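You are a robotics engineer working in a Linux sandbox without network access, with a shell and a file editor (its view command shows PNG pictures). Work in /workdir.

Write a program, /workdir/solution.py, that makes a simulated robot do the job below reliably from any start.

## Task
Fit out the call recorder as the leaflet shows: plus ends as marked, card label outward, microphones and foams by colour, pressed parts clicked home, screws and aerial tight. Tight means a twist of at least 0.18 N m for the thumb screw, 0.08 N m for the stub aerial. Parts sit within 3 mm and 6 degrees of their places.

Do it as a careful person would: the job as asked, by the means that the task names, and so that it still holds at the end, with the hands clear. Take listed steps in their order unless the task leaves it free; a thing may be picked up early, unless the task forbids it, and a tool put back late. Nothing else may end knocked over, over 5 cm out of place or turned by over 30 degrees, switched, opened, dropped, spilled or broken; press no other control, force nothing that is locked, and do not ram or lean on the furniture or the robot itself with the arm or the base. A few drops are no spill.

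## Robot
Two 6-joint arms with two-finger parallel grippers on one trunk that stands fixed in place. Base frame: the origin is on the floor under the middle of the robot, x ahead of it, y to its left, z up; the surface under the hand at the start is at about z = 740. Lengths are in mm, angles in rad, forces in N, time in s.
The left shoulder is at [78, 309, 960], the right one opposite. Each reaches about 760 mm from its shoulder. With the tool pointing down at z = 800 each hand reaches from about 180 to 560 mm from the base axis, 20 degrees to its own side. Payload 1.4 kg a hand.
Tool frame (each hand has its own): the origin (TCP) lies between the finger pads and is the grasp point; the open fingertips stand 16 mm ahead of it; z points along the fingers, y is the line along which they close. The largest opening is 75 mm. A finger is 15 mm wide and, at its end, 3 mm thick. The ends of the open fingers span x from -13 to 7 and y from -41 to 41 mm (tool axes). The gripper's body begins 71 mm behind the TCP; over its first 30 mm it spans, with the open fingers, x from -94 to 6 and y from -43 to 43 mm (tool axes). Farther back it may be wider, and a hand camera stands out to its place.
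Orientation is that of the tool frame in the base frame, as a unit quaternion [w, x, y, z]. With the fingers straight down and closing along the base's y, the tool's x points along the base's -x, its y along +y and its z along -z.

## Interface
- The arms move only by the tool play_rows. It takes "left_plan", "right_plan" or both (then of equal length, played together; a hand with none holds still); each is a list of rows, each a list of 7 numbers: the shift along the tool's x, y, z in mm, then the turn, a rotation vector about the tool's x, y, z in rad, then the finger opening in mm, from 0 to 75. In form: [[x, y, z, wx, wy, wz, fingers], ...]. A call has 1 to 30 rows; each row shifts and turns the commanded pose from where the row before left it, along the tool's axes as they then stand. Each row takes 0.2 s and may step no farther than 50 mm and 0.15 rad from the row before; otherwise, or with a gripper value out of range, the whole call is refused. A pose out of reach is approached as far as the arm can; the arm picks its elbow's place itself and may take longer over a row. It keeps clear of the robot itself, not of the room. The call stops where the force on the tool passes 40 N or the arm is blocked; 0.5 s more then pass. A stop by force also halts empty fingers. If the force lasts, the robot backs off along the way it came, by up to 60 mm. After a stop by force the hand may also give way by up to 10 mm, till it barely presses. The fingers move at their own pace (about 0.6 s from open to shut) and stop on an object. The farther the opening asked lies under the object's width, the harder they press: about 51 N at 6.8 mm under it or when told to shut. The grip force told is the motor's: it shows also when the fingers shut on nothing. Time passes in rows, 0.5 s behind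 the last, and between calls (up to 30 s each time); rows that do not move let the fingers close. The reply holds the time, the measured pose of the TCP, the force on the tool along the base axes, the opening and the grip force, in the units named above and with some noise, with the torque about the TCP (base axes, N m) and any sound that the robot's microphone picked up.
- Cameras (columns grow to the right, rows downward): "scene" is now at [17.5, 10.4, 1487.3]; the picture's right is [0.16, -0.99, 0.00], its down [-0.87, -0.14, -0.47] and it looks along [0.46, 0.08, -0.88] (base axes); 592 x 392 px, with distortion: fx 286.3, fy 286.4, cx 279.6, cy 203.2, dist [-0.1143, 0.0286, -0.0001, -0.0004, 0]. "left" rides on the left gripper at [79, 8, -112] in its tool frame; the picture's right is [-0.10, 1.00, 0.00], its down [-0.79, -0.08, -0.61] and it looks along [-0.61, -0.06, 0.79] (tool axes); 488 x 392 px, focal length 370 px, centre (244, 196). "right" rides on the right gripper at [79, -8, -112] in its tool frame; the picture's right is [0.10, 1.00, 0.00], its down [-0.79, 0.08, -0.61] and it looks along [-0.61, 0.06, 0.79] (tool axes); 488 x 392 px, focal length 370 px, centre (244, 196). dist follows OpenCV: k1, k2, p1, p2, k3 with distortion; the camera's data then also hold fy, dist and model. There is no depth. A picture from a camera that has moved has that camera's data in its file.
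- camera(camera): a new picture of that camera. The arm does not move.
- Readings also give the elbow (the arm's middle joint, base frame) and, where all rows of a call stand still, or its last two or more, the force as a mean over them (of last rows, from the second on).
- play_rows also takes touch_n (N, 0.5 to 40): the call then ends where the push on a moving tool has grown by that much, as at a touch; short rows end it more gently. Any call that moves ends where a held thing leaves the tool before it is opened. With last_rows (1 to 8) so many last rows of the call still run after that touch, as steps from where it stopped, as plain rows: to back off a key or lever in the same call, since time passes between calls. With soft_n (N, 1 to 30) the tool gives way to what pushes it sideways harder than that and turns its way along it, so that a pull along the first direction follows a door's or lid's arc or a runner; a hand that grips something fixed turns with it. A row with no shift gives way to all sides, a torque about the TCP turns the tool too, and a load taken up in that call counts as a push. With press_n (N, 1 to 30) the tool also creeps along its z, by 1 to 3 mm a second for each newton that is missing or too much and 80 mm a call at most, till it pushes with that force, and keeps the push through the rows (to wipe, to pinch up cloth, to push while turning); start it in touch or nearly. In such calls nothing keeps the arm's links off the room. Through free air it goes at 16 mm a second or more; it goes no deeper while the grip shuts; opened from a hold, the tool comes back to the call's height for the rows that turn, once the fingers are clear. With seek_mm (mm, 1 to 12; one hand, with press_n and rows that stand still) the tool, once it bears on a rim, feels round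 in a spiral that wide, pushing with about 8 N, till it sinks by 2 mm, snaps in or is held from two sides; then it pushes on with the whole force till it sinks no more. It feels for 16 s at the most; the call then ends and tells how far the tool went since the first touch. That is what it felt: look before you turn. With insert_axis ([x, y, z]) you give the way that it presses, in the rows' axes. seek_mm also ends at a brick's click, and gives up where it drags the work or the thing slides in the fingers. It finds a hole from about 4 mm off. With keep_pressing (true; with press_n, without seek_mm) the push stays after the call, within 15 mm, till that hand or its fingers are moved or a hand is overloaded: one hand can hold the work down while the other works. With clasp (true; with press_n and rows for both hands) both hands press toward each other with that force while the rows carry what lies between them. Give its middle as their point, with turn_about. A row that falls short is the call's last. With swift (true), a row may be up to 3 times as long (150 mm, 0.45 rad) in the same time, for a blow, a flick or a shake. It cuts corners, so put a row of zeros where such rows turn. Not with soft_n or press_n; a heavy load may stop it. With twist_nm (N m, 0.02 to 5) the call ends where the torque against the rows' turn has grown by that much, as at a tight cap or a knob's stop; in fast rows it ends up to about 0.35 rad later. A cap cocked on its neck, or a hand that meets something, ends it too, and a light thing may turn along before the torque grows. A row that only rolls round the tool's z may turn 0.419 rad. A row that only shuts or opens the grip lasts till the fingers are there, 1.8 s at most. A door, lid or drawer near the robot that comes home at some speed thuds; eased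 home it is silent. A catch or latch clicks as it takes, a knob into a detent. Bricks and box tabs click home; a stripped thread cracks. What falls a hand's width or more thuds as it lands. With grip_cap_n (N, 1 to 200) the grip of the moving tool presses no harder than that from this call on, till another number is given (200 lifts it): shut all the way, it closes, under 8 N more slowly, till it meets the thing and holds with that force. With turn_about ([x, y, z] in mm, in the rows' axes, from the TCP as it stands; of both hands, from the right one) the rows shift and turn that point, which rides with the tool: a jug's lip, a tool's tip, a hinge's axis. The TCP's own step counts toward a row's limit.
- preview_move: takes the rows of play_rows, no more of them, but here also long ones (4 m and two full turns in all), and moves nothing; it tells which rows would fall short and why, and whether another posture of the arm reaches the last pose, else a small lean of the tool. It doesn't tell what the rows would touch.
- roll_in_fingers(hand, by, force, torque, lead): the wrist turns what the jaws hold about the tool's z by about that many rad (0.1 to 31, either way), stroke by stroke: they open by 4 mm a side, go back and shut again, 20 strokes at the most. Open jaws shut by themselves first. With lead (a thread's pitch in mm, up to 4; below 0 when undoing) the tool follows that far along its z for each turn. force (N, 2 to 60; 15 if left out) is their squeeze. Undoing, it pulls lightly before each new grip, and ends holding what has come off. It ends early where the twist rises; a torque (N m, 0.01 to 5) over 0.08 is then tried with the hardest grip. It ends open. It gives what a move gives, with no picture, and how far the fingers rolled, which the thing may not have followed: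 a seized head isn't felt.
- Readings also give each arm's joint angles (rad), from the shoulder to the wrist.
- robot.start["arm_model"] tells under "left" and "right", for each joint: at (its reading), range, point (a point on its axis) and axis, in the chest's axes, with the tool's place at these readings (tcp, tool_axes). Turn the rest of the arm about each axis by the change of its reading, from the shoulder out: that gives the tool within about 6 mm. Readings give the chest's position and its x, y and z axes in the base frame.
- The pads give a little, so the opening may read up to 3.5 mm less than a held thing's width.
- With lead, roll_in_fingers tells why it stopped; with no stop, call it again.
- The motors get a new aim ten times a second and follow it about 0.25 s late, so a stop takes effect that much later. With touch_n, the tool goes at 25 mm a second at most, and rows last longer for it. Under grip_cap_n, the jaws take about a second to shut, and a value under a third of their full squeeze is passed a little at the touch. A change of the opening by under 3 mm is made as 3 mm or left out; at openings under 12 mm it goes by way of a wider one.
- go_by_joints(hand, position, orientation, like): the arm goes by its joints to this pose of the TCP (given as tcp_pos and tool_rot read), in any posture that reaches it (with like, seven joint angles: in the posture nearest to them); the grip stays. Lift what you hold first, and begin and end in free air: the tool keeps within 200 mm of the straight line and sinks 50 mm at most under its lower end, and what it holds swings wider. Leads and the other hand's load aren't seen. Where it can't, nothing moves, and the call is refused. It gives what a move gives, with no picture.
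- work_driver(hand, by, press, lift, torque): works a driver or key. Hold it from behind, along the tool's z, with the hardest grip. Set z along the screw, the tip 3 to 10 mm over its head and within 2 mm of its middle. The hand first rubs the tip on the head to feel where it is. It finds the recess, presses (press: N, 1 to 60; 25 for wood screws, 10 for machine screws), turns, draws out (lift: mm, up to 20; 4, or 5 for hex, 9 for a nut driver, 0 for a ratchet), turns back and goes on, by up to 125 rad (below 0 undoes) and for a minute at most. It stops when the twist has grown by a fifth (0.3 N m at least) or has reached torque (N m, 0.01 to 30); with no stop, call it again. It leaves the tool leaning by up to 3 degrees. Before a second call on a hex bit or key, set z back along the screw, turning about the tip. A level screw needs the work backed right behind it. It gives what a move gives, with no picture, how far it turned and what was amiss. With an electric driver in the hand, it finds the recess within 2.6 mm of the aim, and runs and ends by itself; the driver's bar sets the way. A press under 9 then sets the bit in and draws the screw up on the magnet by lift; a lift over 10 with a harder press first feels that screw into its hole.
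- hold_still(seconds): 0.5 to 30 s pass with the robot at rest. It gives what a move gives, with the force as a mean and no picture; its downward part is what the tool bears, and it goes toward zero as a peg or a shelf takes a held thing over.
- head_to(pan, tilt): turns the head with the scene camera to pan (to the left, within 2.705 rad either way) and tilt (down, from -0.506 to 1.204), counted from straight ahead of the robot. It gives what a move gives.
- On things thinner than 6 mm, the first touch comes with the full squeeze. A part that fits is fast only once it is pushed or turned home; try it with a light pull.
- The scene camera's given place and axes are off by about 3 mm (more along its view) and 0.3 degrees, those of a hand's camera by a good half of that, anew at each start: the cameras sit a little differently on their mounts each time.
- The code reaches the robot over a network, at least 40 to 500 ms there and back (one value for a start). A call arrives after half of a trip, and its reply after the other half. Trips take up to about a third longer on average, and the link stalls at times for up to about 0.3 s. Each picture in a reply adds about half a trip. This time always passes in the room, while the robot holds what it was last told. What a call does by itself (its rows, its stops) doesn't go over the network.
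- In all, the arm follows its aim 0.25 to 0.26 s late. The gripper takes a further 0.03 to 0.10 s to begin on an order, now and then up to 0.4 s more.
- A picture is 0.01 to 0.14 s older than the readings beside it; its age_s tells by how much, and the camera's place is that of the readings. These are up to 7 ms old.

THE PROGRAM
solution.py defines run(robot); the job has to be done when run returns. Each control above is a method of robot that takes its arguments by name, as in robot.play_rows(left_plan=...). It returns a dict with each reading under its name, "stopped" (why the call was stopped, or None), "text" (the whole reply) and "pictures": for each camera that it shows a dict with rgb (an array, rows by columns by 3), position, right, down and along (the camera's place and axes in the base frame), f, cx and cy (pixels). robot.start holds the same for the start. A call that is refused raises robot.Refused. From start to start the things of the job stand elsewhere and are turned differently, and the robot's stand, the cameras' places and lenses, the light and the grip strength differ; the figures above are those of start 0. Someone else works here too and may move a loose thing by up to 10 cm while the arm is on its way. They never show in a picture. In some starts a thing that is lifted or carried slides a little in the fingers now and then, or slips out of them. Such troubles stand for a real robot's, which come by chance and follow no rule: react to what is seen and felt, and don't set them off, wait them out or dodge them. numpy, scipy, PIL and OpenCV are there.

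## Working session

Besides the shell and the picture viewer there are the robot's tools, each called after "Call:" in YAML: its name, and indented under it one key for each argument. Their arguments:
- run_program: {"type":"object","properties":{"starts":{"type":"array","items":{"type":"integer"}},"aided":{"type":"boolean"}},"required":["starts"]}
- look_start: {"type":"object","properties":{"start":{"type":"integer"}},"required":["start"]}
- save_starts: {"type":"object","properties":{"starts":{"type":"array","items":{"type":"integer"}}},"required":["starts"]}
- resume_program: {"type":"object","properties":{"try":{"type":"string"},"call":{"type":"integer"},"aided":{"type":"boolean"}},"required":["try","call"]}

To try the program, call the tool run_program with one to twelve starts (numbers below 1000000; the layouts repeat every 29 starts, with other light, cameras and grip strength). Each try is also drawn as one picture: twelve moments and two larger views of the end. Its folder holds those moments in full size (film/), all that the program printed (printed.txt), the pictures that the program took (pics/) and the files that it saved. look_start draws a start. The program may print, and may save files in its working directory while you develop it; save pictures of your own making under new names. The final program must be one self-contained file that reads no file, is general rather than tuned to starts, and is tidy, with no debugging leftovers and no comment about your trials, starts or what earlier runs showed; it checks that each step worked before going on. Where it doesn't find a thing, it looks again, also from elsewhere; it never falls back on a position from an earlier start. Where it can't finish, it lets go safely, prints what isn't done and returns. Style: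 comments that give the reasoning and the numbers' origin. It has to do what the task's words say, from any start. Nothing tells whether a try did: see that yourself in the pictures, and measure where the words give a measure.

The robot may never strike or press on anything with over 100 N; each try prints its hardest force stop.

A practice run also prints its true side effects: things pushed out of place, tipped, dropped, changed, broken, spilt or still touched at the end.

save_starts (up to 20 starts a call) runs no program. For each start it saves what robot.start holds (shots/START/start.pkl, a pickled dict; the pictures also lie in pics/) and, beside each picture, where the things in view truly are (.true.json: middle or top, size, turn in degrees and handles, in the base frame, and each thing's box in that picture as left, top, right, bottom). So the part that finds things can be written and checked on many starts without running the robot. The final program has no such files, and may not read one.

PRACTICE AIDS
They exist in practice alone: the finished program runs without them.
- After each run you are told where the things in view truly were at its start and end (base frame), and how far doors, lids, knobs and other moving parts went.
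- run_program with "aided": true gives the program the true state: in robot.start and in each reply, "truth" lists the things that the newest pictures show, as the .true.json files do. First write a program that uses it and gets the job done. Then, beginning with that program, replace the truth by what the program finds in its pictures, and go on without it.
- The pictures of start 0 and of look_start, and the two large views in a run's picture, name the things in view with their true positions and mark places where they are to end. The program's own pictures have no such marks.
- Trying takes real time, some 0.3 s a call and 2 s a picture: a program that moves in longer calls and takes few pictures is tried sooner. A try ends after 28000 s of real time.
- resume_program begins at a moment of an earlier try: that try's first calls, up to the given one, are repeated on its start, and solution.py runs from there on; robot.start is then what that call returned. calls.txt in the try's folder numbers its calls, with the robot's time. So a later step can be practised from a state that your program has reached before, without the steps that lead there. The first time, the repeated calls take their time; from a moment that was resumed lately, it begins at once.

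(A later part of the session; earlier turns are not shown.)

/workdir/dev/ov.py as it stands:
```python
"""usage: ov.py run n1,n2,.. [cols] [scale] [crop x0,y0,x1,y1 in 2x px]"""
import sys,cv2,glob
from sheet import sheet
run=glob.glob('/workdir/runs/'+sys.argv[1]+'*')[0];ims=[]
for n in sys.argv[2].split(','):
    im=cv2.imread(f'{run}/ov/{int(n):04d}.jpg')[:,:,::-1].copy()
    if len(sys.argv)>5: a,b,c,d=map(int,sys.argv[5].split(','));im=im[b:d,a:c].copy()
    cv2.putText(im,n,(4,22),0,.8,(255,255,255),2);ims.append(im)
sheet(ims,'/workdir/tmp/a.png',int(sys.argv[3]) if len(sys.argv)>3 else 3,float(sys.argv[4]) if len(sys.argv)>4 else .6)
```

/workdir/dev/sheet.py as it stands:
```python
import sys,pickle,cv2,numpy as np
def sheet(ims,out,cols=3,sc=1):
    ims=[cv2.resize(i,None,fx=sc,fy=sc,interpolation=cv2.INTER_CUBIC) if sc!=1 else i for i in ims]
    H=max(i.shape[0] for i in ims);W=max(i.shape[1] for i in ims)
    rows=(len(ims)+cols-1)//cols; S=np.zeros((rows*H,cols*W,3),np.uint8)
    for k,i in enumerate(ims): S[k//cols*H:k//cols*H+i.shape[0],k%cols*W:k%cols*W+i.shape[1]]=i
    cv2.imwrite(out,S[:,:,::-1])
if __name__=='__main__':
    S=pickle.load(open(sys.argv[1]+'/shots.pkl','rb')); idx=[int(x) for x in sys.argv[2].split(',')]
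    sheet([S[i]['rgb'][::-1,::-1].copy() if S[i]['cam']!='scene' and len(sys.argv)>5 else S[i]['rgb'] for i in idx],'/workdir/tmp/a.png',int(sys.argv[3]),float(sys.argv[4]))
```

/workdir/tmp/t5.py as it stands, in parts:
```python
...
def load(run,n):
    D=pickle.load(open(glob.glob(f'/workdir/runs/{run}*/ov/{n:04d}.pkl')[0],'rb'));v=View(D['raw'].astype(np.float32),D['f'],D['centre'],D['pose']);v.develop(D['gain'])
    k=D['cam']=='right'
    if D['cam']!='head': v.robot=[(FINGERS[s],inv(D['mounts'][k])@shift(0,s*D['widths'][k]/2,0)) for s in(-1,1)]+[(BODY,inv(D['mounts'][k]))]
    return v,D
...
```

Call:
run_program:
  starts: [30,43,45,55]
  aided: true

```text
start 30: the program crashed; ended at 2 s after 3 calls; force stops 0; side effects: none; picture: runs/013_start30/film.png
truly, at the start (base frame, mm): recorder case middle [422.0, 4.0, 764.0], turned -72.0 degrees; drier canister middle [492.0, 211.0, 764.0], turned 74.0 degrees; recorder lid middle [683.0, 143.0, 760.0], turned 98.0 degrees; recorder cell middle [349.0, 271.0, 753.0], turned 112.0 degrees; recorder cell middle [401.0, 369.0, 753.0], turned 142.0 degrees; recorder cell middle [472.0, 404.0, 758.0], turned 110.0 degrees; recorder cell middle [613.0, -18.0, 753.0], turned 174.0 degrees; memory card middle [484.0, 351.0, 765.0], turned -88.0 degrees; thumb screw middle [435.0, -328.0, 770.0], turned -65.0 degrees; thumb screw middle [460.0, -383.0, 770.0], turned -65.0 degrees; stub aerial middle [510.0, -343.0, 804.0], turned -65.0 degrees; red microphone middle [636.0, -117.0, 750.0], turned -36.0 degrees; yellow microphone middle [598.0, -176.0, 750.0], turned 13.0 degrees; red foam windshield middle [382.0, -220.0, 790.0], turned -65.0 degrees; yellow foam windshield middle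 [407.0, -275.0, 790.0], turned -65.0 degrees; drilled block middle [450.0, -288.0, 759.0], turned -65.0 degrees
truly, at the end (base frame, mm): recorder case middle [422.0, 4.0, 764.0], turned -72.0 degrees; drier canister middle [492.0, 211.0, 764.0], turned 74.0 degrees; recorder lid middle [683.0, 143.0, 760.0], turned 98.0 degrees; recorder cell middle [349.0, 271.0, 753.0], turned 112.0 degrees; recorder cell middle [401.0, 369.0, 753.0], turned 142.0 degrees; recorder cell middle [472.0, 404.0, 758.0], turned 110.0 degrees; recorder cell middle [613.0, -18.0, 753.0], turned 174.0 degrees; memory card middle [484.0, 351.0, 765.0], turned -88.0 degrees; thumb screw middle [435.0, -328.0, 770.0], turned -65.0 degrees; thumb screw middle [460.0, -383.0, 770.0], turned -65.0 degrees; stub aerial middle [510.0, -343.0, 804.0], turned -65.0 degrees; red microphone middle [636.0, -117.0, 750.0], turned -36.0 degrees; yellow microphone middle [598.0, -176.0, 750.0], turned 13.0 degrees; red foam windshield middle [382.0, -220.0, 790.0], turned -65.0 degrees; yellow foam windshield middle [407.0, -275.0, 790.0], turned -65.0 degrees; drilled block middle [450.0, -288.0, 759.0], turned -65.0 degrees
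Traceback (most recent call last):
  File "solution.py", line 92, in run
    h.survey();log('survey',errs(w))
    ~~~~~~~~^^
  File "/workdir/dev/p7_hands.py", line 61, in survey
    self.park(arm)
    ~~~~~~~~~^^^^^
  File "/workdir/dev/p7_hands.py", line 31, in park
    self.travel(arm, self.parking(arm), rest=0)
    ~~~~~~~~~~~^^^^^^^^^^^^^^^^^^^^^^^^^^^^^^^^
  File "/workdir/dev/p7_hands.py", line 39, in travel
    if not arm.follow(path, rest):
           ~~~~~~~~~~^^^^^^^^^^^^
  File "/workdir/dev/p4_arm.py", line 320, in follow
    return self.play(aims + aims[-1:] * rest, **options)
           ~~~~~~~~~^^^^^^^^^^^^^^^^^^^^^^^^^^^^^^^^^^^^
  File "/workdir/dev/p4_arm.py", line 293, in play
    self.take(self.robot.play_rows(**{self.name + "_plan": rows[k:k + 30]}, **options))
              ~~~~~~~~~~~~~~~~~~~~^^^^^^^^^^^^^^^^^^^^^^^^^^^^^^^^^^^^^^^^^^^^^^^^^^^^
  File "/workdir/dev/hx.py", line 11, in f
    out=getattr(s.r,name)(**k);s.n+=1;s.t=out.get('t',s.t)
Refused: 75.1 is not a number from 0 to 75

start 43: the program ran to its end; ended at 85 s after 63 calls; force stops 0; side effects: none; picture: runs/013_start43/film.png
truly, at the start (base frame, mm): recorder case middle [629.0, -104.0, 764.0], turned -115.0 degrees; drier canister middle [536.0, 172.0, 764.0], turned -19.0 degrees; recorder lid middle [665.0, 196.0, 760.0], turned -104.0 degrees; recorder cell middle [352.0, -38.0, 753.0], turned 53.0 degrees; recorder cell middle [318.0, 176.0, 753.0], turned 5.0 degrees; recorder cell middle [404.0, -112.0, 753.0], turned -40.0 degrees; recorder cell middle [344.0, 225.0, 753.0], turned 170.0 degrees; memory card middle [439.0, 241.0, 765.0], turned -92.0 degrees; thumb screw middle [246.0, -327.0, 753.0], turned -125.0 degrees; thumb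 screw middle [387.0, -479.0, 752.0], turned 162.0 degrees; stub aerial middle [500.0, -455.0, 804.0], turned -84.0 degrees; red microphone middle [580.0, -296.0, 750.0], turned -121.0 degrees; yellow microphone middle [544.0, -411.0, 750.0], turned 2.0 degrees; red foam windshield middle [418.0, -298.0, 790.0], turned -84.0 degrees; yellow foam windshield middle [424.0, -358.0, 790.0], turned -84.0 degrees; cell board middle [472.0, 162.0, 750.0], turned -92.0 degrees
truly, at the end (base frame, mm): recorder case middle [628.0, -104.0, 764.0], turned -115.0 degrees; drier canister middle [536.0, 172.0, 764.0], turned -19.0 degrees; recorder lid middle [665.0, 196.0, 760.0], turned -104.0 degrees; recorder cell middle [352.0, -38.0, 753.0], turned 53.0 degrees; recorder cell middle [318.0, 176.0, 753.0], turned 5.0 degrees; recorder cell middle [404.0, -112.0, 753.0], turned -40.0 degrees; recorder cell middle [344.0, 225.0, 753.0], turned 170.0 degrees; memory card middle [439.0, 241.0, 765.0], turned -92.0 degrees; thumb screw middle [246.0, -327.0, 753.0], turned -125.0 degrees; thumb screw middle [387.0, -479.0, 752.0], turned 162.0 degrees; stub aerial middle [683.0, -129.0, 818.0], turned -106.0 degrees; red microphone middle [580.0, -296.0, 750.0], turned -121.0 degrees; yellow microphone middle [544.0, -411.0, 750.0], turned 2.0 degrees; red foam windshield middle [417.0, -298.0, 790.0], turned -84.0 degrees; yellow foam windshield middle [424.0, -357.0, 790.0], turned -84.0 degrees
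[6 12] card [np.float64(-1147.4004546256024), np.float64(-481.75312547974283)]
[6 12] survey case:[ 1.4 -0.8 -0. ] lid:[1.4 0.5 0.4] red foam:[ 1.1 -0.7 -1.5] yellow foam:[ 0.7 -0.8 -1.5] red microphone:[ 3.3 -2.6  0. ] yellow microphone:[ 1.1 -3.9  0. ] cell 1:[ 0.4 -0.4  0. ] cell 2:[ 1.8 -0.7  0. ] cell 3:[ 1.1 -0.5  0. ] cell 4:[ 0.5 -0.2  0. ] aerial:[ 2.3 -0.7  0.1] screw 1:[ 0.8 -1.   0.6] screw 2:[ 2.6  0.4 -4. ] card:[ 1.7  0.1 -0.4] drier:[10.1  3.4 -9.2]
[6 12] takes 18
[6 12] TROUBLE no plan
[8 17] ===== lid None
[8 17] ===== aerial (np.float64(5.349068171058676), 'right', array([ 0.5 ,  0.5 , -0.71]), array([ 0.66,  0.25, -0.71]))
[15 27] look right [('aerial', 0.8)] ov/0015.jpg
[23 34] look right [('aerial', 0.8)] ov/0023.jpg
[25 38] at grip [-0.64 -0.06 -0.72 -0.   -0.    0.01]
[25 38] at grip [-0.64 -0.06 -0.72 -0.   -0.    0.01]
[26 39] shut 19.8 50.0
[27 41] raised [ 3.29  1.61  3.54 -0.01  0.    0.01] [-0.5 -0.1 -0.5] [0.   0.   0.01]
[34 48] look right [('case', 0.69), ('aerial', 0.79)] ov/0034.jpg
[34 48] in hand [ 8.05  0.06 20.86  0.   -2.37 -0.  ] case:[ 2.4 -1.  -0. ] aerial:[ 2.6 -1.1 -0.4]
[42 56] look right [('case', 0.69), ('aerial', 0.81)] ov/0042.jpg
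[42 56] in hand [ 8.21  0.05 20.68  0.   -2.37 -0.  ] case:[ 1.1  1.4 -0. ] aerial:[ 2.   1.5 -0. ]
[42 56]   err [0.09 4.83] 0 h 16.9 tilt [-0.01  0.  ]
[43 57]   err [1.16 1.38] 0 h 17.6 tilt [-0.   -0.01]
[44 58]   err [ 0.12 -0.05] 0 h 19.8 tilt [-0.01 -0.02]
[45 60] dipped [ 0.12 -0.27  7.95] [-4.2 -0.6  1.4] [0.01 0.   0.  ]
[46 61] glided 4.0 [ 0.13 -0.08  7.87] [-0.3  0.2  5.2] [0.03 0.06 0.02]
[47 62] glided 0.0 [ 0.11 -0.1   7.65] [-1.6 -1.   6.2] [0.02 0.09 0.  ]
[48 64] bear 2 [ 1.45 -1.67  3.11] [-0.5 -0.4  0.8] [-0.11  0.05  0.01] None
[49 65] bear 4 [ 1.63 -1.88  2.21] [1.  1.2 5.7] [-0.08  0.02 -0.02] None
[50 67] eased [ 0.93 -1.03  4.47]
[59 75] look right [('case', 0.68), ('aerial', 0.74)] ov/0059.jpg
[59 75] after [ 1.12 -0.78  4.42] [0.01 0.   1.  ] case:[ 1.5  1.9 -0. ] aerial:[0.7 1.6 0.5]
[59 75] TROUBLE no upright
[62 78] ===== red microphone None
[62 78] ===== yellow microphone None

start 45: the program ran to its end; ended at 476 s after 260 calls; force stops 0; side effects: none; picture: runs/013_start45/film.png
truly, at the start (base frame, mm): recorder case middle [528.0, -6.0, 764.0], turned -89.0 degrees; drier canister middle [575.0, 297.0, 764.0], turned 158.0 degrees; recorder lid middle [723.0, 128.0, 760.0], turned 99.0 degrees; recorder cell middle [387.0, -57.0, 753.0], turned -79.0 degrees; recorder cell middle [406.0, 303.0, 753.0], turned -73.0 degrees; recorder cell middle [481.0, 451.0, 753.0], turned -169.0 degrees; recorder cell middle [679.0, 298.0, 753.0], turned -150.0 degrees; memory card middle [485.0, 371.0, 765.0], turned -92.0 degrees; thumb screw middle [470.0, -310.0, 770.0], turned -92.0 degrees; thumb screw middle [382.0, -355.0, 753.0], turned -178.0 degrees; stub aerial middle [530.0, -358.0, 804.0],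 turned -92.0 degrees; red microphone middle [615.0, -189.0, 750.0], turned -155.0 degrees; yellow microphone middle [532.0, -253.0, 790.0], turned -92.0 degrees; red foam windshield middle [471.0, -190.0, 790.0], turned -92.0 degrees; yellow foam windshield middle [469.0, -250.0, 790.0], turned -92.0 degrees; cell board middle [517.0, 291.0, 750.0], turned -92.0 degrees
truly, at the end (base frame, mm): recorder case middle [337.0, 38.0, 782.0], turned -144.0 degrees; drier canister middle [575.0, 297.0, 764.0], turned 158.0 degrees; recorder lid middle [723.0, 128.0, 760.0], turned 99.0 degrees; recorder cell middle [346.0, -63.0, 753.0], turned -79.0 degrees; recorder cell middle [406.0, 303.0, 753.0], turned -73.0 degrees; recorder cell middle [481.0, 451.0, 753.0], turned -169.0 degrees; recorder cell middle [679.0, 298.0, 753.0], turned -150.0 degrees; memory card middle [485.0, 371.0, 765.0], turned -92.0 degrees; thumb screw middle [469.0, -310.0, 770.0], turned -92.0 degrees; thumb screw middle [382.0, -355.0, 753.0], turned -178.0 degrees; stub aerial middle [388.0, 6.0, 829.0], turned 133.0 degrees; red microphone middle [481.0, 70.0, 750.0], turned 61.0 degrees; yellow microphone middle [276.0, 17.0, 790.0], turned -43.0 degrees; red foam windshield middle [471.0, -190.0, 790.0], turned -92.0 degrees; yellow foam windshield middle [468.0, -252.0, 790.0], turned -92.0 degrees
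8] [-0.01 -0.04  0.03]
[201 371] look right [('case', 0.0), ('yellow microphone', 0.66)] ov/0201.jpg
[201 371] in hand [-3.05 -0.08 56.26 -0.    3.14  0.  ] case:[ -2.7  12.8 -14. ] yellow microphone:[-6.2 -4.2 -1.6]
[209 383] look right [('case', 0.0), ('yellow microphone', 0.67)] ov/0209.jpg
[209 383] in hand [-3.09 -0.04 56.17 -0.    3.14  0.  ] case:[ -1.7  11.8 -13. ] yellow microphone:[-6.2 -4.6 -3.1]
[209 383]   err [8.66 6.85] 0 h 28.8 tilt [0.   0.01]
[210 385]   err [8.44 7.23] 0 h 29.8 tilt [0.   0.01]
[211 386]   err [7.92 7.2 ] 0 h 29.7 tilt [-0.    0.01]
[212 387]   err [7.44 6.93] 0 h 29.6 tilt [-0.    0.01]
[213 389]   err [-10.15  -4.69] 0 h 29.3 tilt [-0.07 -0.02]
[214 390]   err [-14.88 -12.3 ] 0 h 28.6 tilt [-0.08 -0.04]
[215 392] dipped [-27.53  -5.9   27.29] [-2.  -0.3 12.6] [ 0.08  0.05 -0.01]
[216 395] glided 7.0 [-26.69  -6.1   27.28] [-0.1  3.  13.1] [0.08 0.   0.03]
[217 397] bear 3 [-28.44  -6.45  28.6 ] [0.  0.2 5.2] [0.05 0.04 0.04] None
[218 399] bear 6 [-28.03  -6.52  27.85] [-0.5  0.  10.3] [0.04 0.01 0.  ] None
[219 401] bear 10 [-27.72  -6.67  27.19] [-1.6 -0.5 12.7] [ 0.09 -0.01 -0.05] None
[220 402] bear 15 [-27.37  -6.9   26.61] [-1.  -0.5 17.5] [ 0.06  0.03 -0.04] None
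[221 404] bear 20 [-26.87  -7.19  25.75] [-1.3 -0.6 21.9] [ 0.07 -0.02 -0.01] None
[222 406] bear 25 [-23.33  -6.26  22.01] [-1.7  0.1 25.8] [ 0.09 -0.03  0.02] None
[223 408] eased [-28.93  -6.63  29.17]
[232 420] look right [('case', 0.0), ('yellow microphone', 0.0)] ov/0232.jpg
[232 420] after [-28.93  -6.63  29.17] [-0.09 -0.05  0.99] case:[-12.3  11.  -18. ] yellow microphone:[ 27.8 -45.   40. ]
[232 420] ===== red foam (np.float64(3.2526511016023534), 'right', array([ 0.26,  0.  , -0.97]), array([ 0.12,  0.22, -0.97]))
[234 426] look right [('red foam', 0.8)] ov/0234.jpg
[237 431] look right [('red foam', 0.76)] ov/0237.jpg
[240 437] at grip [-0.61  0.46 -0.22  0.   -0.   -0.  ]
[240 437] at grip [-0.61  0.46 -0.22  0.   -0.   -0.  ]
[241 441] shut 18.2 7.3
[241 441] TROUBLE the fingers shut to 18.2 mm on the red foam
[244 445] ===== yellow foam (np.float64(3.13957435399567), 'right', array([ 0.,  0., -1.]), array([ 0.  , -0.01, -1.  ]))
[246 448] look right [('yellow foam', 0.45)] ov/0246.jpg
[249 453] look right [('yellow foam', 0.41)] ov/0249.jpg
[252 460] at grip [-1.78  1.11 -0.96 -0.   -0.01  0.  ]
[255 464] at grip [ 2.42 -0.97  0.76  0.01  0.01  0.  ]
[256 466] shut 23.2 6.4
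[256 466] TROUBLE the fingers shut to 23.2 mm on the yellow foam

start 55: the program ran to its end; ended at 415 s after 233 calls; force stops 0; side effects: none; picture: runs/013_start55/film.png
truly, at the start (base frame, mm): recorder case middle [420.0, -34.0, 764.0], turned -86.0 degrees; drier canister middle [299.0, 176.0, 755.0], turned 40.0 degrees; recorder lid middle [692.0, 275.0, 760.0], turned 89.0 degrees; recorder cell middle [555.0, -7.0, 753.0], turned -3.0 degrees; recorder cell middle [636.0, -81.0, 753.0], turned -173.0 degrees; recorder cell middle [574.0, 293.0, 762.0], turned -131.0 degrees; recorder cell middle [525.0, 411.0, 753.0], turned 21.0 degrees; memory card middle [480.0, 293.0, 765.0], turned -90.0 degrees; thumb screw middle [488.0, -351.0, 770.0], turned -90.0 degrees; thumb screw middle [268.0, -303.0, 753.0], turned 117.0 degrees; stub aerial middle [550.0, -396.0, 804.0], turned -90.0 degrees; red microphone middle [658.0, -211.0, 750.0], turned 118.0 degrees; yellow microphone middle [610.0, -294.0, 750.0], turned -152.0 degrees; red foam windshield middle [485.0, -231.0, 790.0], turned -90.0 degrees; yellow foam windshield middle [485.0, -291.0, 790.0], turned -90.0 degrees; drilled block middle [518.0, -321.0, 759.0], turned -90.0 degrees
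truly, at the end (base frame, mm): recorder case middle [420.0, -34.0, 764.0], turned -85.0 degrees; drier canister middle [299.0, 176.0, 755.0], turned 40.0 degrees; recorder lid middle [384.0, -29.0, 782.0], turned 102.0 degrees; recorder cell middle [555.0, -7.0, 753.0], turned -3.0 degrees; recorder cell middle [636.0, -81.0, 753.0], turned -173.0 degrees; recorder cell middle [574.0, 293.0, 762.0], turned -131.0 degrees; recorder cell middle [525.0, 411.0, 753.0], turned 21.0 degrees; memory card middle [480.0, 293.0, 765.0], turned -90.0 degrees; thumb screw middle [391.0, -193.0, 753.0], turned 171.0 degrees; thumb screw middle [293.0, -262.0, 763.0], turned 7.0 degrees; stub aerial middle [480.0, -29.0, 817.0], turned 171.0 degrees; red microphone middle [658.0, -211.0, 750.0], turned 118.0 degrees; yellow microphone middle [610.0, -294.0, 750.0], turned -152.0 degrees; red foam windshield middle [485.0, -230.0, 790.0], turned -90.0 degrees; yellow foam windshield middle [485.0, -290.0, 790.0], turned -90.0 degrees
.72), ('aerial', 0.75)] ov/0186.jpg
[186 251] in hand [ 0.8   0.08 23.78 -0.   -2.87  0.  ] case:[ 0.4  1.6 -0. ] aerial:[ 1.   2.2 -0.7]
[189 255] look right [('case', 0.74), ('aerial', 0.74)] ov/0189.jpg
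[189 255] in hand [ 0.86  0.1  23.81 -0.   -2.86  0.  ] case:[-1.3  2.8 -0. ] aerial:[-0.3  4.6 -1.5]
[189 255]   err [0.95 2.94] 0 h 9.4 tilt [0.01 0.  ]
[190 256]   err [-0.59  0.24] 0 h 9.3 tilt [ 0.01 -0.01]
[191 258]   err [-0.1  -0.29] 0 h 9.3 tilt [ 0.01 -0.01]
[192 259] dipped [-0.4   0.29  8.82] [-0.8 -0.6 -0.2] [ 0.    0.   -0.02]
[193 260] glided 4.0 [-0.23  0.83  2.25] [1.8 0.2 4.1] [0.01 0.17 0.01]
[194 261] glided 0.0 [-0.39  0.87  2.02] [3.4 1.8 6.5] [0.05 0.14 0.01]
[195 263] bear 2 [-0.31  0.73  1.84] [1.6 2.5 4.9] [ 0.04  0.07 -0.06] None
[196 264] bear 4 [-0.19  0.54  1.23] [1.7 0.3 7.9] [0.   0.02 0.01] None
[197 266] eased [-0.45  0.95  2.79]
[201 270] look right [('case', 0.75), ('aerial', 0.7)] ov/0201.jpg
[201 270] after [-0.26  0.48  2.77] [-0.  0.  1.] case:[-1.3  4.1 -0. ] aerial:[-0.9  4.7 -1.1]
[208 282] look right [('aerial', 0.6)] ov/0208.jpg
[216 290] look right [('aerial', 0.64)] ov/0216.jpg
[218 294] at grip [ 0.04 -0.76 -2.45  0.01 -0.   -0.  ]
[219 295] at grip [-0.56  0.16  0.35  0.   -0.01 -0.  ]
[220 296] shut 19.9 52.0
[221 365] REPLY t: 364.6 | left_tcp_pos: [128.6, 559.8, 1014.5] | left_force: [0.4, 1.4, -1.2] | left_mean force: [0.14, -0.1, 0.12] | left_torque: [-0.01, 0.02, 0.01] | left_grip_width: 75.0 | left_grip_force: 0.0 | right_tcp_pos: [476.0, -29.9, 812.2] | right_force: [-0.5, -0.3, 0.7] | right_mean force: [-2.03, -1.64, 0.1] | right_torque: [0.0, 0.01, 0.0] | right_grip_width: 74.9 | right_grip_force: 0.1 | fingers rolled: 1.117 | strokes: 3
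[222 398]    >> stopped: the arm has no room for the strokes
[222 398] REPLY t: 398.2 | left_tcp_pos: [128.6, 559.7, 1014.5] | left_force: [-1.3, -0.4, 0.5] | left_torque: [0.01, -0.01, 0.02] | left_grip_width: 75.0 | left_grip_force: 0.1 | right_tcp_pos: [479.1, -15.9, 800.2] | right_force: [3.3, 3.1, -0.7] | right_torque: [-0.02, 0.02, 0.03] | right_grip_width: 20.4 | right_grip_force: 14.6 | fingers rolled: 2.618 | strokes: 5 | stopped: the arm has no room for the strokes
[223 399] resynced [-9.8  -0.06 -8.46 -0.02  0.03  2.66]
[232 408] look right [('case', 0.65), ('aerial', 0.72)] ov/0232.jpg
[232 408] after [0.82 0.47 0.17] [-0. -0.  1.] case:[-2.1  4.1 -0. ] aerial:[-1.6  3.2 -2.7]
[232 408] ===== red microphone None
[232 408] ===== yellow microphone None
```

```bash
cd /workdir && sed -n 3,200p runs/013_start55/printed.txt | grep -v "  err" | cut -c1-420 | sed 's/left_tcp_pos.*right_tcp_pos/right_tcp_pos/' | head -120
```

```text
[6 9] ===== lid (np.float64(6.899738427598063), 'left', array([ 0.64, -0.01, -0.77]), array([ 0.64,  0.05, -0.77]))
[13 22] look left [('lid', 0.64)] ov/0013.jpg
[21 30] look left [('lid', 0.71)] ov/0021.jpg
[24 35] at grip [-1.93 -0.28 -2.55 -0.   -0.    0.  ]
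[25 36] at grip [-0.56 -0.27 -1.87 -0.   -0.    0.  ]
[26 38] shut 69.6 52.1
[27 40] raised [23.72 -0.13 11.9  -0.    0.06  0.  ] [-0.9  0.1 -3.1] [-0.02 -0.03  0.  ]
[31 46] look left [('case', 0.0), ('lid', 0.63)] ov/0031.jpg
[31 46] in hand [18.95  0.18 37.2  -1.83 -1.81  0.66] case:[ 4.5  1.4 -0. ] lid:[ 2.9 -0.1 -1.4]
[39 54] look left [('case', 0.0), ('lid', 0.6)] ov/0039.jpg
[39 54] in hand [18.82  0.22 37.39 -1.83 -1.81  0.66] case:[ 4.3  2.6 -0. ] lid:[ 5.   0.4 -1.2]
[45 62] dipped [-0.75 -0.2   4.68] [-1.7  0.8  2.5] [ 0.32 -0.11  0.11]
[46 63] glided 1.0 [-0.95  0.16  3.12] [ 0.3 -1.8  4.1] [0.25 0.39 0.34]
[47 65] bear 2 [-1.19  0.17  2.86] [-0.3  0.1  2.8] [0.21 0.04 0.12] None
[48 66] bear 4 [-1.47 -0.01  2.33] [ 0.4 -2.5  6.5] [0.46 0.36 0.22] None
[49 68] eased [-0.9   0.68  3.71]
[58 77] look left [('case', 0.76), ('lid', 0.64)] ov/0058.jpg
[58 77] after [-6.27 -0.34  3.71] [-0.   -0.01  1.  ] case:[ 5. -1. -0.] lid:[5.1 1.3 0.2]
[66 95] look right [('lid', 0.68)] ov/0066.jpg
[74 103] look right [('lid', 0.6)] ov/0074.jpg
[76 107] at grip [-0.79 -0.54 -1.21 -0.    0.    0.  ]
[76 107] at grip [-0.79 -0.54 -1.21 -0.    0.    0.  ]
[77 108] shut 13.4 52.0
[77 108] TROUBLE the fingers shut to 13.4 mm on the lid
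[80 113] ===== screw 1 (np.float64(5.602795683405417), 'right', array([-0.3 ,  0.49, -0.82]), array([ 0.82,  0.07, -0.57]))
[88 126] look right [('screw 1', 0.76)] ov/0088.jpg
[96 134] look right [('screw 1', 0.77)] ov/0096.jpg
[98 137] at grip [-1.92  0.13 -0.32  0.   -0.    0.  ]
[99 138] at grip [ 0.17 -1.   -0.61  0.01  0.01  0.01]
[100 140] shut 23.9 52.2
[101 142] raised [-2.5   1.25 -0.63 -0.   -0.    0.  ] [-0.2 -0.5 -1.9] [-0.03  0.    0.  ]
[102 145]    >> heard: thud
[102 145]    >> stopped in row 11 (right hand): the held thing left the tool; the commanded pose is now the measured one
[102 145] TROUBLE stopped on the way: stopped in row 11 (right hand): the held thing left the tool; the commanded pose is now the measured one
[106 150] ===== screw 2 (np.float64(3.438855180530058), 'right', array([-0., -0., -1.]), array([-0.,  0., -1.]))
[113 158] look right [('screw 2', 0.8)] ov/0113.jpg
[121 166] look right [('screw 2', 0.79)] ov/0121.jpg
[123 170] at grip [-0.51  0.04 -1.25 -0.   -0.    0.01]
[123 170] at grip [-0.51  0.04 -1.25 -0.   -0.    0.01]
[124 171] shut 24.4 52.1
[125 173] raised [ 0.   -3.87  4.94  0.01  0.    0.  ] [-0.4  0.9 -0.4] [-0.03 -0.01 -0.02]
[132 183] look right [('case', 0.0), ('screw 2', 0.77)] ov/0132.jpg
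[132 183] in hand [-0.2   0.01 48.13  0.   -3.14 -0.  ] case:[ 1.3  0.5 -0.1] screw 2:[0.1 4.8 2.4]
[140 192] look right [('case', 0.47), ('screw 2', 0.75)] ov/0140.jpg
[140 192] in hand [-0.18  0.02 48.12 -0.   -3.14 -0.  ] case:[ 0.8  1.2 -0. ] screw 2:[1.1 3.  0.4]
[145 198] dipped [-0.92  1.05 23.11] [-1.7 -1.1  4.1] [0.04 0.   0.  ]
[146 199] glided 18.0 [-0.98  1.28 23.22] [0.5 0.5 5.2] [0.06 0.05 0.  ]
[147 201] bear 2 [-1.15  1.57 23.67] [1.3 1.2 4.1] [-0.01  0.03 -0.02] None
[148 202] bear 4 [-1.01  1.3  22.89] [0.5 1.4 7. ] [ 0.01 -0.01  0.  ] None
[149 204] eased [-0.99  1.22 24.  ]
[158 213] look right [('case', 0.0), ('screw 2', 0.0)] ov/0158.jpg
[158 213] after [-0.99  1.22 24.  ] [-0.   -0.01  1.  ] case:[ 0.6  1.2 -0.1] screw 2:[17.9 57.5 55.8]
[165 220] look right [('screw 2', 0.0)] ov/0165.jpg
[165 220] TROUBLE the screw 2 is not where it was
[168 224] ===== aerial (np.float64(3.892665625907676), 'right', array([ 0.18, -0.18, -0.97]), array([ 0.25, -0.05, -0.97]))
[175 235] look right [('aerial', 0.8)] ov/0175.jpg
[178 238] look right [('aerial', 0.8)] ov/0178.jpg
[181 243] at grip [-0.73  0.94 -2.11 -0.   -0.01 -0.  ]
[182 244] at grip [ 1.16  0.07 -0.28  0.   -0.   -0.01]
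[183 246] shut 19.9 52.0
[184 248] raised [ 3.74 -0.99  5.2   0.01  0.01 -0.01] [ 0.  -0.4 -1.4] [ 0.03 -0.04 -0.01]
[186 251] look right [('case', 0.72), ('aerial', 0.75)] ov/0186.jpg
[186 251] in hand [ 0.8   0.08 23.78 -0.   -2.87  0.  ] case:[ 0.4  1.6 -0. ] aerial:[ 1.   2.2 -0.7]
[189 255] look right [('case', 0.74), ('aerial', 0.74)] ov/0189.jpg
[189 255] in hand [ 0.86  0.1  23.81 -0.   -2.86  0.  ] case:[-1.3  2.8 -0. ] aerial:[-0.3  4.6 -1.5]
[192 259] dipped [-0.4   0.29  8.82] [-0.8 -0.6 -0.2] [ 0.    0.   -0.02]
[193 260] glided 4.0 [-0.23  0.83  2.25] [1.8 0.2 4.1] [0.01 0.17 0.01]
[194 261] glided 0.0 [-0.39  0.87  2.02] [3.4 1.8 6.5] [0.05 0.14 0.01]
[195 263] bear 2 [-0.31  0.73  1.84] [1.6 2.5 4.9] [ 0.04  0.07 -0.06] None
[196 264] bear 4 [-0.19  0.54  1.23] [1.7 0.3 7.9] [0.   0.02 0.01] None
[197 266] eased [-0.45  0.95  2.79]
[201 270] look right [('case', 0.75), ('aerial', 0.7)] ov/0201.jpg
[201 270] after [-0.26  0.48  2.77] [-0.  0.  1.] case:[-1.3  4.1 -0. ] aerial:[-0.9  4.7 -1.1]
[208 282] look right [('aerial', 0.6)] ov/0208.jpg
[216 290] look right [('aerial', 0.64)] ov/0216.jpg
[218 294] at grip [ 0.04 -0.76 -2.45  0.01 -0.   -0.  ]
[219 295] at grip [-0.56  0.16  0.35  0.   -0.01 -0.  ]
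[220 296] shut 19.9 52.0
[221 365] REPLY t: 364.6 | right_tcp_pos: [476.0, -29.9, 812.2] | right_force: [-0.5, -0.3, 0.7] | right_mean force: [-2.03, -1.64, 0.1] | right_torque: [0.0, 0.01, 0.0] | right_grip_width: 74.9 | right_grip_force: 0.1 | fingers r
[222 398]    >> stopped: the arm has no room for the strokes
[222 398] REPLY t: 398.2 | right_tcp_pos: [479.1, -15.9, 800.2] | right_force: [3.3, 3.1, -0.7] | right_torque: [-0.02, 0.02, 0.03] | right_grip_width: 20.4 | right_grip_force: 14.6 | fingers rolled: 2.618 | strokes: 5 | stopped: the arm has no room for the strokes
[223 399] resynced [-9.8  -0.06 -8.46 -0.02  0.03  2.66]
[232 408] look right [('case', 0.65), ('aerial', 0.72)] ov/0232.jpg
[232 408] after [0.82 0.47 0.17] [-0. -0.  1.] case:[-2.1  4.1 -0. ] aerial:[-1.6  3.2 -2.7]
[232 408] ===== red microphone None
[232 408] ===== yellow microphone None
```

```bash
cd /workdir && sed -n 3,200p runs/013_start45/printed.txt | grep -v "  err" | cut -c1-330 | sed 's/left_tcp_pos.*right_tcp_pos/right_tcp_pos/' | head -75
```

```text
[6 11] takes 48
[6 11] plan right 2.8 [-0.    0.26 -0.97] [ 0.22  0.14 -0.97] [330.  40.] -2.556012780364597
[13 28] look right [('case', 0.75)] ov/0013.jpg
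[21 38] look right [('case', 0.7)] ov/0021.jpg
[26 46] at grip [ 2.57  2.39  0.83 -0.01  0.    0.  ]
[28 48] at grip [-0.01 -0.84  1.28  0.01 -0.01  0.  ]
[29 50] shut 2.7 53.9
[30 52] raised 10 [ 2.42  0.33  8.73  0.   -0.01  0.  ] [ 0.01 -0.03 -0.03  0.04 -0.02 -0.  ] [ 1.3 -0.4 -3.7] [0.2  0.18 0.04]
[31 54] raised 20 [ 4.91  1.11 15.89 -0.01 -0.    0.  ] [ 0.01 -0.05 -0.04  0.06 -0.02 -0.  ] [ 1.7 -0.5 -6.4] [0.25 0.28 0.06]
[32 57] raised 30 [ 7.74  7.15 19.27 -0.04  0.01  0.01] [ 0.01 -0.06 -0.03  0.03 -0.03 -0.  ] [ 1.1 -0.7 -5.9] [ 0.35  0.42 -0.04]
[33 60] raised 45 [12.3  13.36 26.85 -0.07  0.02  0.02] [ 0.01 -0.07 -0.03  0.02 -0.04  0.  ] [ 1.3  1.3 -8.1] [0.32 0.58 0.03]
[34 63] raised 60 [17.82 21.49 32.16 -0.11  0.04  0.03] [ 0.01 -0.08 -0.04 -0.01 -0.05  0.01] [-1.  -0.1 -9.1] [0.22 0.69 0.01]
[40 70] look right [('case', 0.67)] ov/0040.jpg
[40 70] in hand [-0.83 -0.45 -0.09 -0.02  0.02  0.  ] case:[-3.3 -0.1  3.1]
[41 72] still [ 0.6 -0.5 -8.9] [0.2  0.76 0.02]
[42 76] there [12.66  0.25 12.98 -0.    0.05 -0.  ] [ 0.01 -0.05  0.   -0.02 -0.04 -0.01] [ 1.9  4.4 -6.3] [0.47 0.35 0.01]
[43 78] low [ 7.23 -1.75 -8.4   0.02  0.03 -0.  ] [-1.1  2.2  1.7] [-0.55  0.15 -0.13]
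[44 81] down [  5.42  -1.91 -14.35   0.02   0.03  -0.01] [-2.5  2.1  3.8] [-0.84  0.06 -0.22]
[45 84] unloaded [  5.56  -1.78 -10.4    0.02   0.02  -0.02] [-3.6 -1.8  7.6] [-0.14 -0.41 -0.03]
[53 94] look right [('case', 0.0)] ov/0053.jpg
[53 94] after [0. 0. 0. 0. 0. 0.] case:[  3.   4. -14.]
[53 94] ===== lid None
[53 94] ===== aerial (np.float64(3.5306299925174467), 'right', array([-0.,  0., -1.]), array([ 0., -0., -1.]))
[61 111] look right [('aerial', 0.8)] ov/0061.jpg
[69 121] look right [('aerial', 0.79)] ov/0069.jpg
[71 125] at grip [-0.78 -0.38 -0.96  0.    0.    0.  ]
[71 125] at grip [-0.78 -0.38 -0.96  0.    0.    0.  ]
[72 127] shut 19.8 54.4
[73 129] raised [-1.02  3.88  4.5  -0.02  0.   -0.01] [-0.1  0.  -2.5] [ 0.02 -0.04 -0.01]
[76 138] look right [('case', 0.0), ('aerial', 0.72)] ov/0076.jpg
[76 138] in hand [ 0.09  0.05 25.17  0.   -3.14  0.  ] case:[  3.   4. -14.] aerial:[-6.3 -2.4  0.3]
[79 144] look right [('case', 0.0), ('aerial', 0.74)] ov/0079.jpg
[79 144] in hand [ 0.01  0.09 25.26  0.   -3.13  0.  ] case:[ -1.   4. -19.] aerial:[-5.8 -2.3 -1.9]
[88 157] dipped [-6.62 -1.49 24.74] [-0.7 -2.6  9.1] [-0.12  0.09  0.03]
[89 160] glided 4.0 [-7.33 -1.63 24.76] [ 0.  -0.2 11.7] [-0.2   0.08 -0.04]
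[90 162] bear 2 [-7.94 -1.74 19.93] [ 0.3 -0.2  2.3] [-0.03  0.    0.  ] None
[91 164] bear 4 [-7.61 -1.71 19.29] [ 1.  -0.6  5.1] [-0.01  0.07  0.02] None
[92 165] eased [-7.94 -1.76 20.8 ]
[96 170] look right [('case', 0.0), ('aerial', 0.59)] ov/0096.jpg
[96 170] after [-5.23 -0.45 21.09] [-0.03  0.13  0.99] case:[  0.8   6.9 -14. ] aerial:[-4.5 -4.3  1.1]
[105 194] look left [('aerial', 0.0)] ov/0105.jpg
[105 194] TROUBLE the aerial is not where it was
[108 199] ===== red microphone (np.float64(5.914019519493427), 'right', array([ 0.56, -0.5 , -0.66]), array([ 0.63, -0.33, -0.7 ]))
[115 217] look right [('red microphone', 0.59)] ov/0115.jpg
[123 228] look right [('red microphone', 0.58)] ov/0123.jpg
[128 236] at grip [-1.68  1.06 -0.76 -0.01  0.    0.  ]
[130 239] at grip [ 0.89 -0.76  0.31  0.    0.01  0.  ]
[131 240] shut 19.4 54.1
[132 243] raised [ 7.38 -2.96  4.38  0.01  0.01 -0.02] [ 0.2 -0.7 -1. ] [ 0.04 -0.02 -0.01]
[139 256] look right [('case', 0.0), ('red microphone', 0.0)] ov/0139.jpg
[139 256] in hand [-17.67   0.    27.18   0.     2.35   0.  ] case:[ -2.6  12.8 -14. ] red microphone:[-3.9 -2.9  3.7]
[147 267] look right [('case', 0.0), ('red microphone', 0.0)] ov/0147.jpg
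[147 267] in hand [-17.67   0.    27.18   0.     2.35   0.  ] case:[ -6.6  12.8 -18. ] red microphone:[-4.6 -3.   3.2]
[149 270] dipped [-2.87 -0.3  16.64] [-1.3 -2.4  4.2] [ 0.04  0.07 -0.02]
[150 272] glided 7.0 [-2.9  -0.15 16.53] [-0.4 -1.9  3.8] [-0.01 -0.03  0.  ]
[151 274] bear 2 [-3.06 -0.25 16.76] [-0.7 -1.3  3.7] [ 0.02 -0.03  0.01] None
[152 276] bear 4 [-2.79 -0.42 15.96] [ 0.8 -0.9  5.7] [0.01 0.02 0.01] None
[153 278] eased [-3.6  -0.35 17.97]
[162 289] look right [('case', 0.0), ('red microphone', 0.0)] ov/0162.jpg
[162 289] after [-3.6  -0.35 17.97] [-0.03  0.01  1.  ] case:[ -6.6  12.8 -18. ] red microphone:[-50.8 -23.4  68.8]
[166 307] look left [('red microphone', 0.0)] ov/0166.jpg
[166 307] TROUBLE the red microphone is not where it was
[169 312] ===== yellow microphone (np.float64(3.7606359088342485), 'right', array([-0.,  0., -1.]), array([ 0.  , -0.01, -1.  ]))
[178 337] look right [('yellow microphone', 0.57)] ov/0178.jpg
[186 347] look right [('yellow microphone', 0.57)] ov/0186.jpg
[190 354] at grip [-1.73  0.68  1.47 -0.    0.   -0.  ]
[192 357] at grip [ 0.85  0.88  0.43 -0.01  0.02 -0.  ]
[193 358] shut 14.4 53.5
[194 361] raised [-1.88  2.13  4.79 -0.02  0.   -0.  ] [ 0.3 -0.4 -0.8] [-0.01 -0.04  0.03]
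[201 371] look right [('case', 0.0), ('yellow microphone', 0.66)] ov/0201.jpg
[201 371] in hand [-3.05 -0.08 56.26 -0.    3.14  0.  ] case:[ -2.7  12.8 -14. ] yellow microphone:[-6.2 -4.2 -1.6]
[209 383] look right [('case', 0.0), ('yellow microphone', 0.67)] ov/0209.jpg
[209 383] in hand [-3.09 -0.04 56.17 -0.    3.14  0.  ] case:[ -1.7  11.8 -13. ] yellow microphone:[-6.2 -4.6 -3.1]
[215 392] dipped [-27.53  -5.9   27.29] [-2.  -0.3 12.6] [ 0.08  0.05 -0.01]
[216 395] glided 7.0 [-26.69  -6.1   27.28] [-0.1  3.  13.1] [0.08 0.   0.03]
```

```bash
cd /workdir && python dev/ov.py 013_start55 21,31,39,58,74,132,140,158,201 3 .62
```

```text
(no output)
```

View /workdir/tmp/a.png

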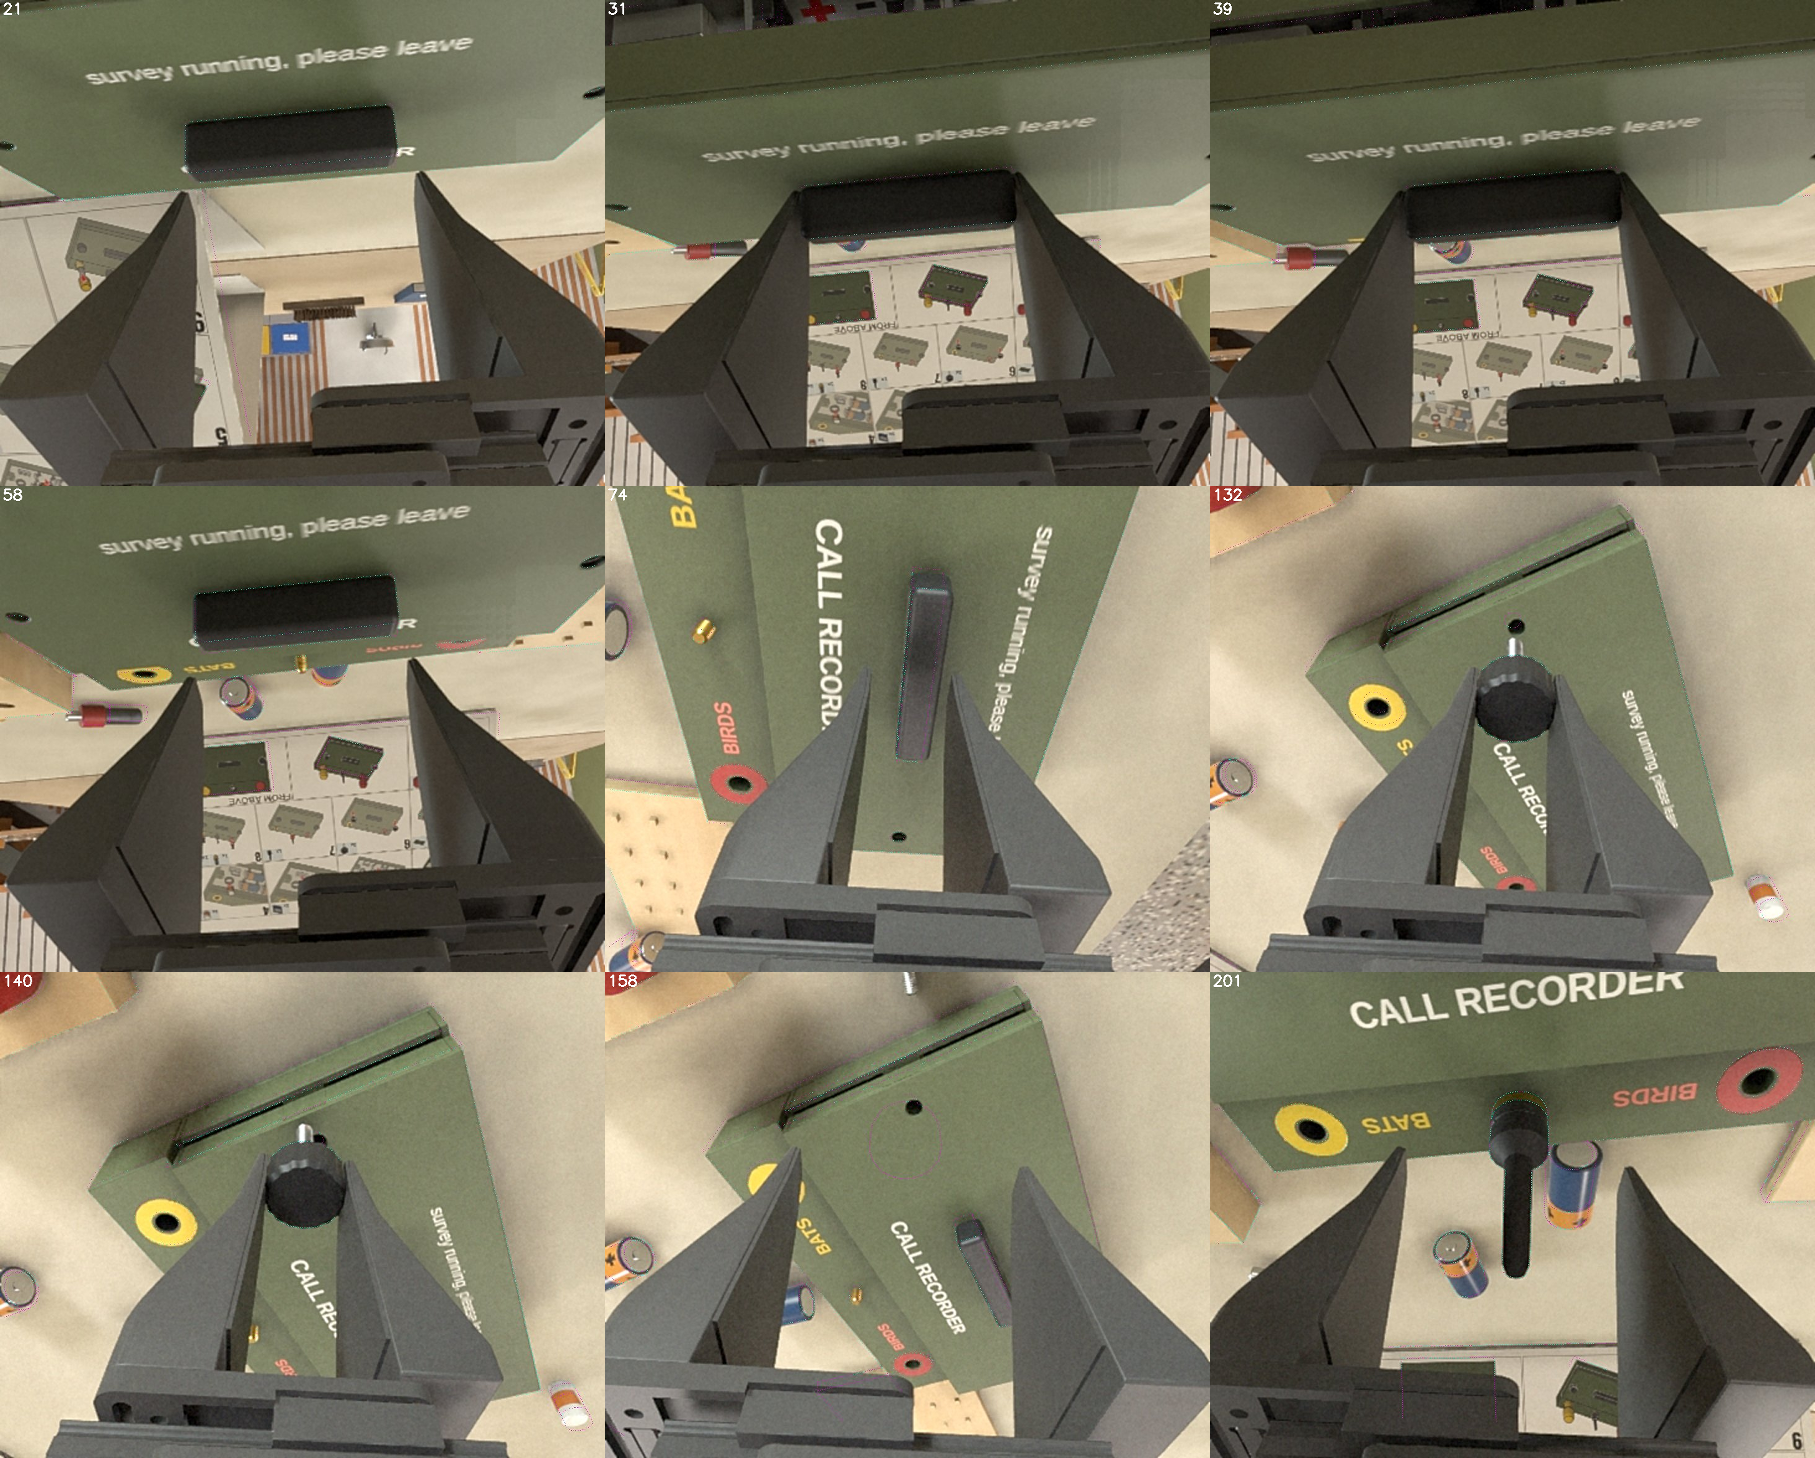

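```bash
cd /workdir && ls runs/013_start55/film; sed -n 60,84p runs/013_start55/calls.txt | cut -c1-200; python - <<'E'
import pickle,glob
for f in sorted(glob.glob('/workdir/runs/013_start55/ov/*.pkl'))[:9]:
    d=pickle.load(open(f,'rb'));print(f[-8:],[(t['name'][-4:],t['centre'],t['yaw'],t['tilt']) for t in d['truth'] if t['name'] in('recorder lid','recorder case')])
E
```

```text
00_0s.png
01_17s.png
02_40s.png
03_57s.png
04_75s.png
05_103s.png
06_128s.png
07_163s.png
08_193s.png
09_230s.png
10_285s.png
11_415s.png
60 90.4 s play_rows
61 90.6 s camera
62 92.0 s hold_still
63 92.2 s camera
64 93.6 s hold_still
65 93.8 s camera
66 95.2 s hold_still
67 97.1 s play_rows
68 98.6 s play_rows
69 98.8 s camera
70 100.2 s hold_still
71 100.4 s camera
72 101.8 s hold_still
73 102.0 s camera
74 103.4 s hold_still
75 105.4 s play_rows
76 107.3 s play_rows
77 108.5 s play_rows
78 109.4 s play_rows
79 111.2 s play_rows
80 112.9 s play_rows
81 120.0 s play_rows
82 121.5 s play_rows
83 121.7 s camera
84 123.2 s hold_still
0013.pkl [('case', [420.0, -34.0, 764.0], -86.0, 0), (' lid', [692.0, 275.0, 760.0], 89.0, 0)]
0021.pkl [('case', [420.0, -34.0, 764.0], -86.0, 0), (' lid', [692.0, 275.0, 760.0], 89.0, 0)]
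0031.pkl [('case', [420.0, -34.0, 764.0], -86.0, 0), (' lid', [392.0, -28.0, 805.0], 94.0, 2)]
0039.pkl [('case', [420.0, -34.0, 764.0], -86.0, 0), (' lid', [399.0, -31.0, 789.0], 94.0, 1)]
0058.pkl [('case', [420.0, -34.0, 764.0], -86.0, 0), (' lid', [398.0, -32.0, 786.0], 94.0, 2)]
0066.pkl [('case', [420.0, -34.0, 764.0], -86.0, 0), (' lid', [398.0, -32.0, 786.0], 94.0, 2)]
0074.pkl [('case', [420.0, -34.0, 764.0], -86.0, 0), (' lid', [398.0, -32.0, 786.0], 94.0, 2)]
0088.pkl [('case', [420.0, -34.0, 764.0], -86.0, 0), (' lid', [399.0, -32.0, 786.0], 94.0, 2)]
0096.pkl [('case', [420.0, -34.0, 764.0], -86.0, 0), (' lid', [399.0, -32.0, 786.0], 94.0, 2)]
```

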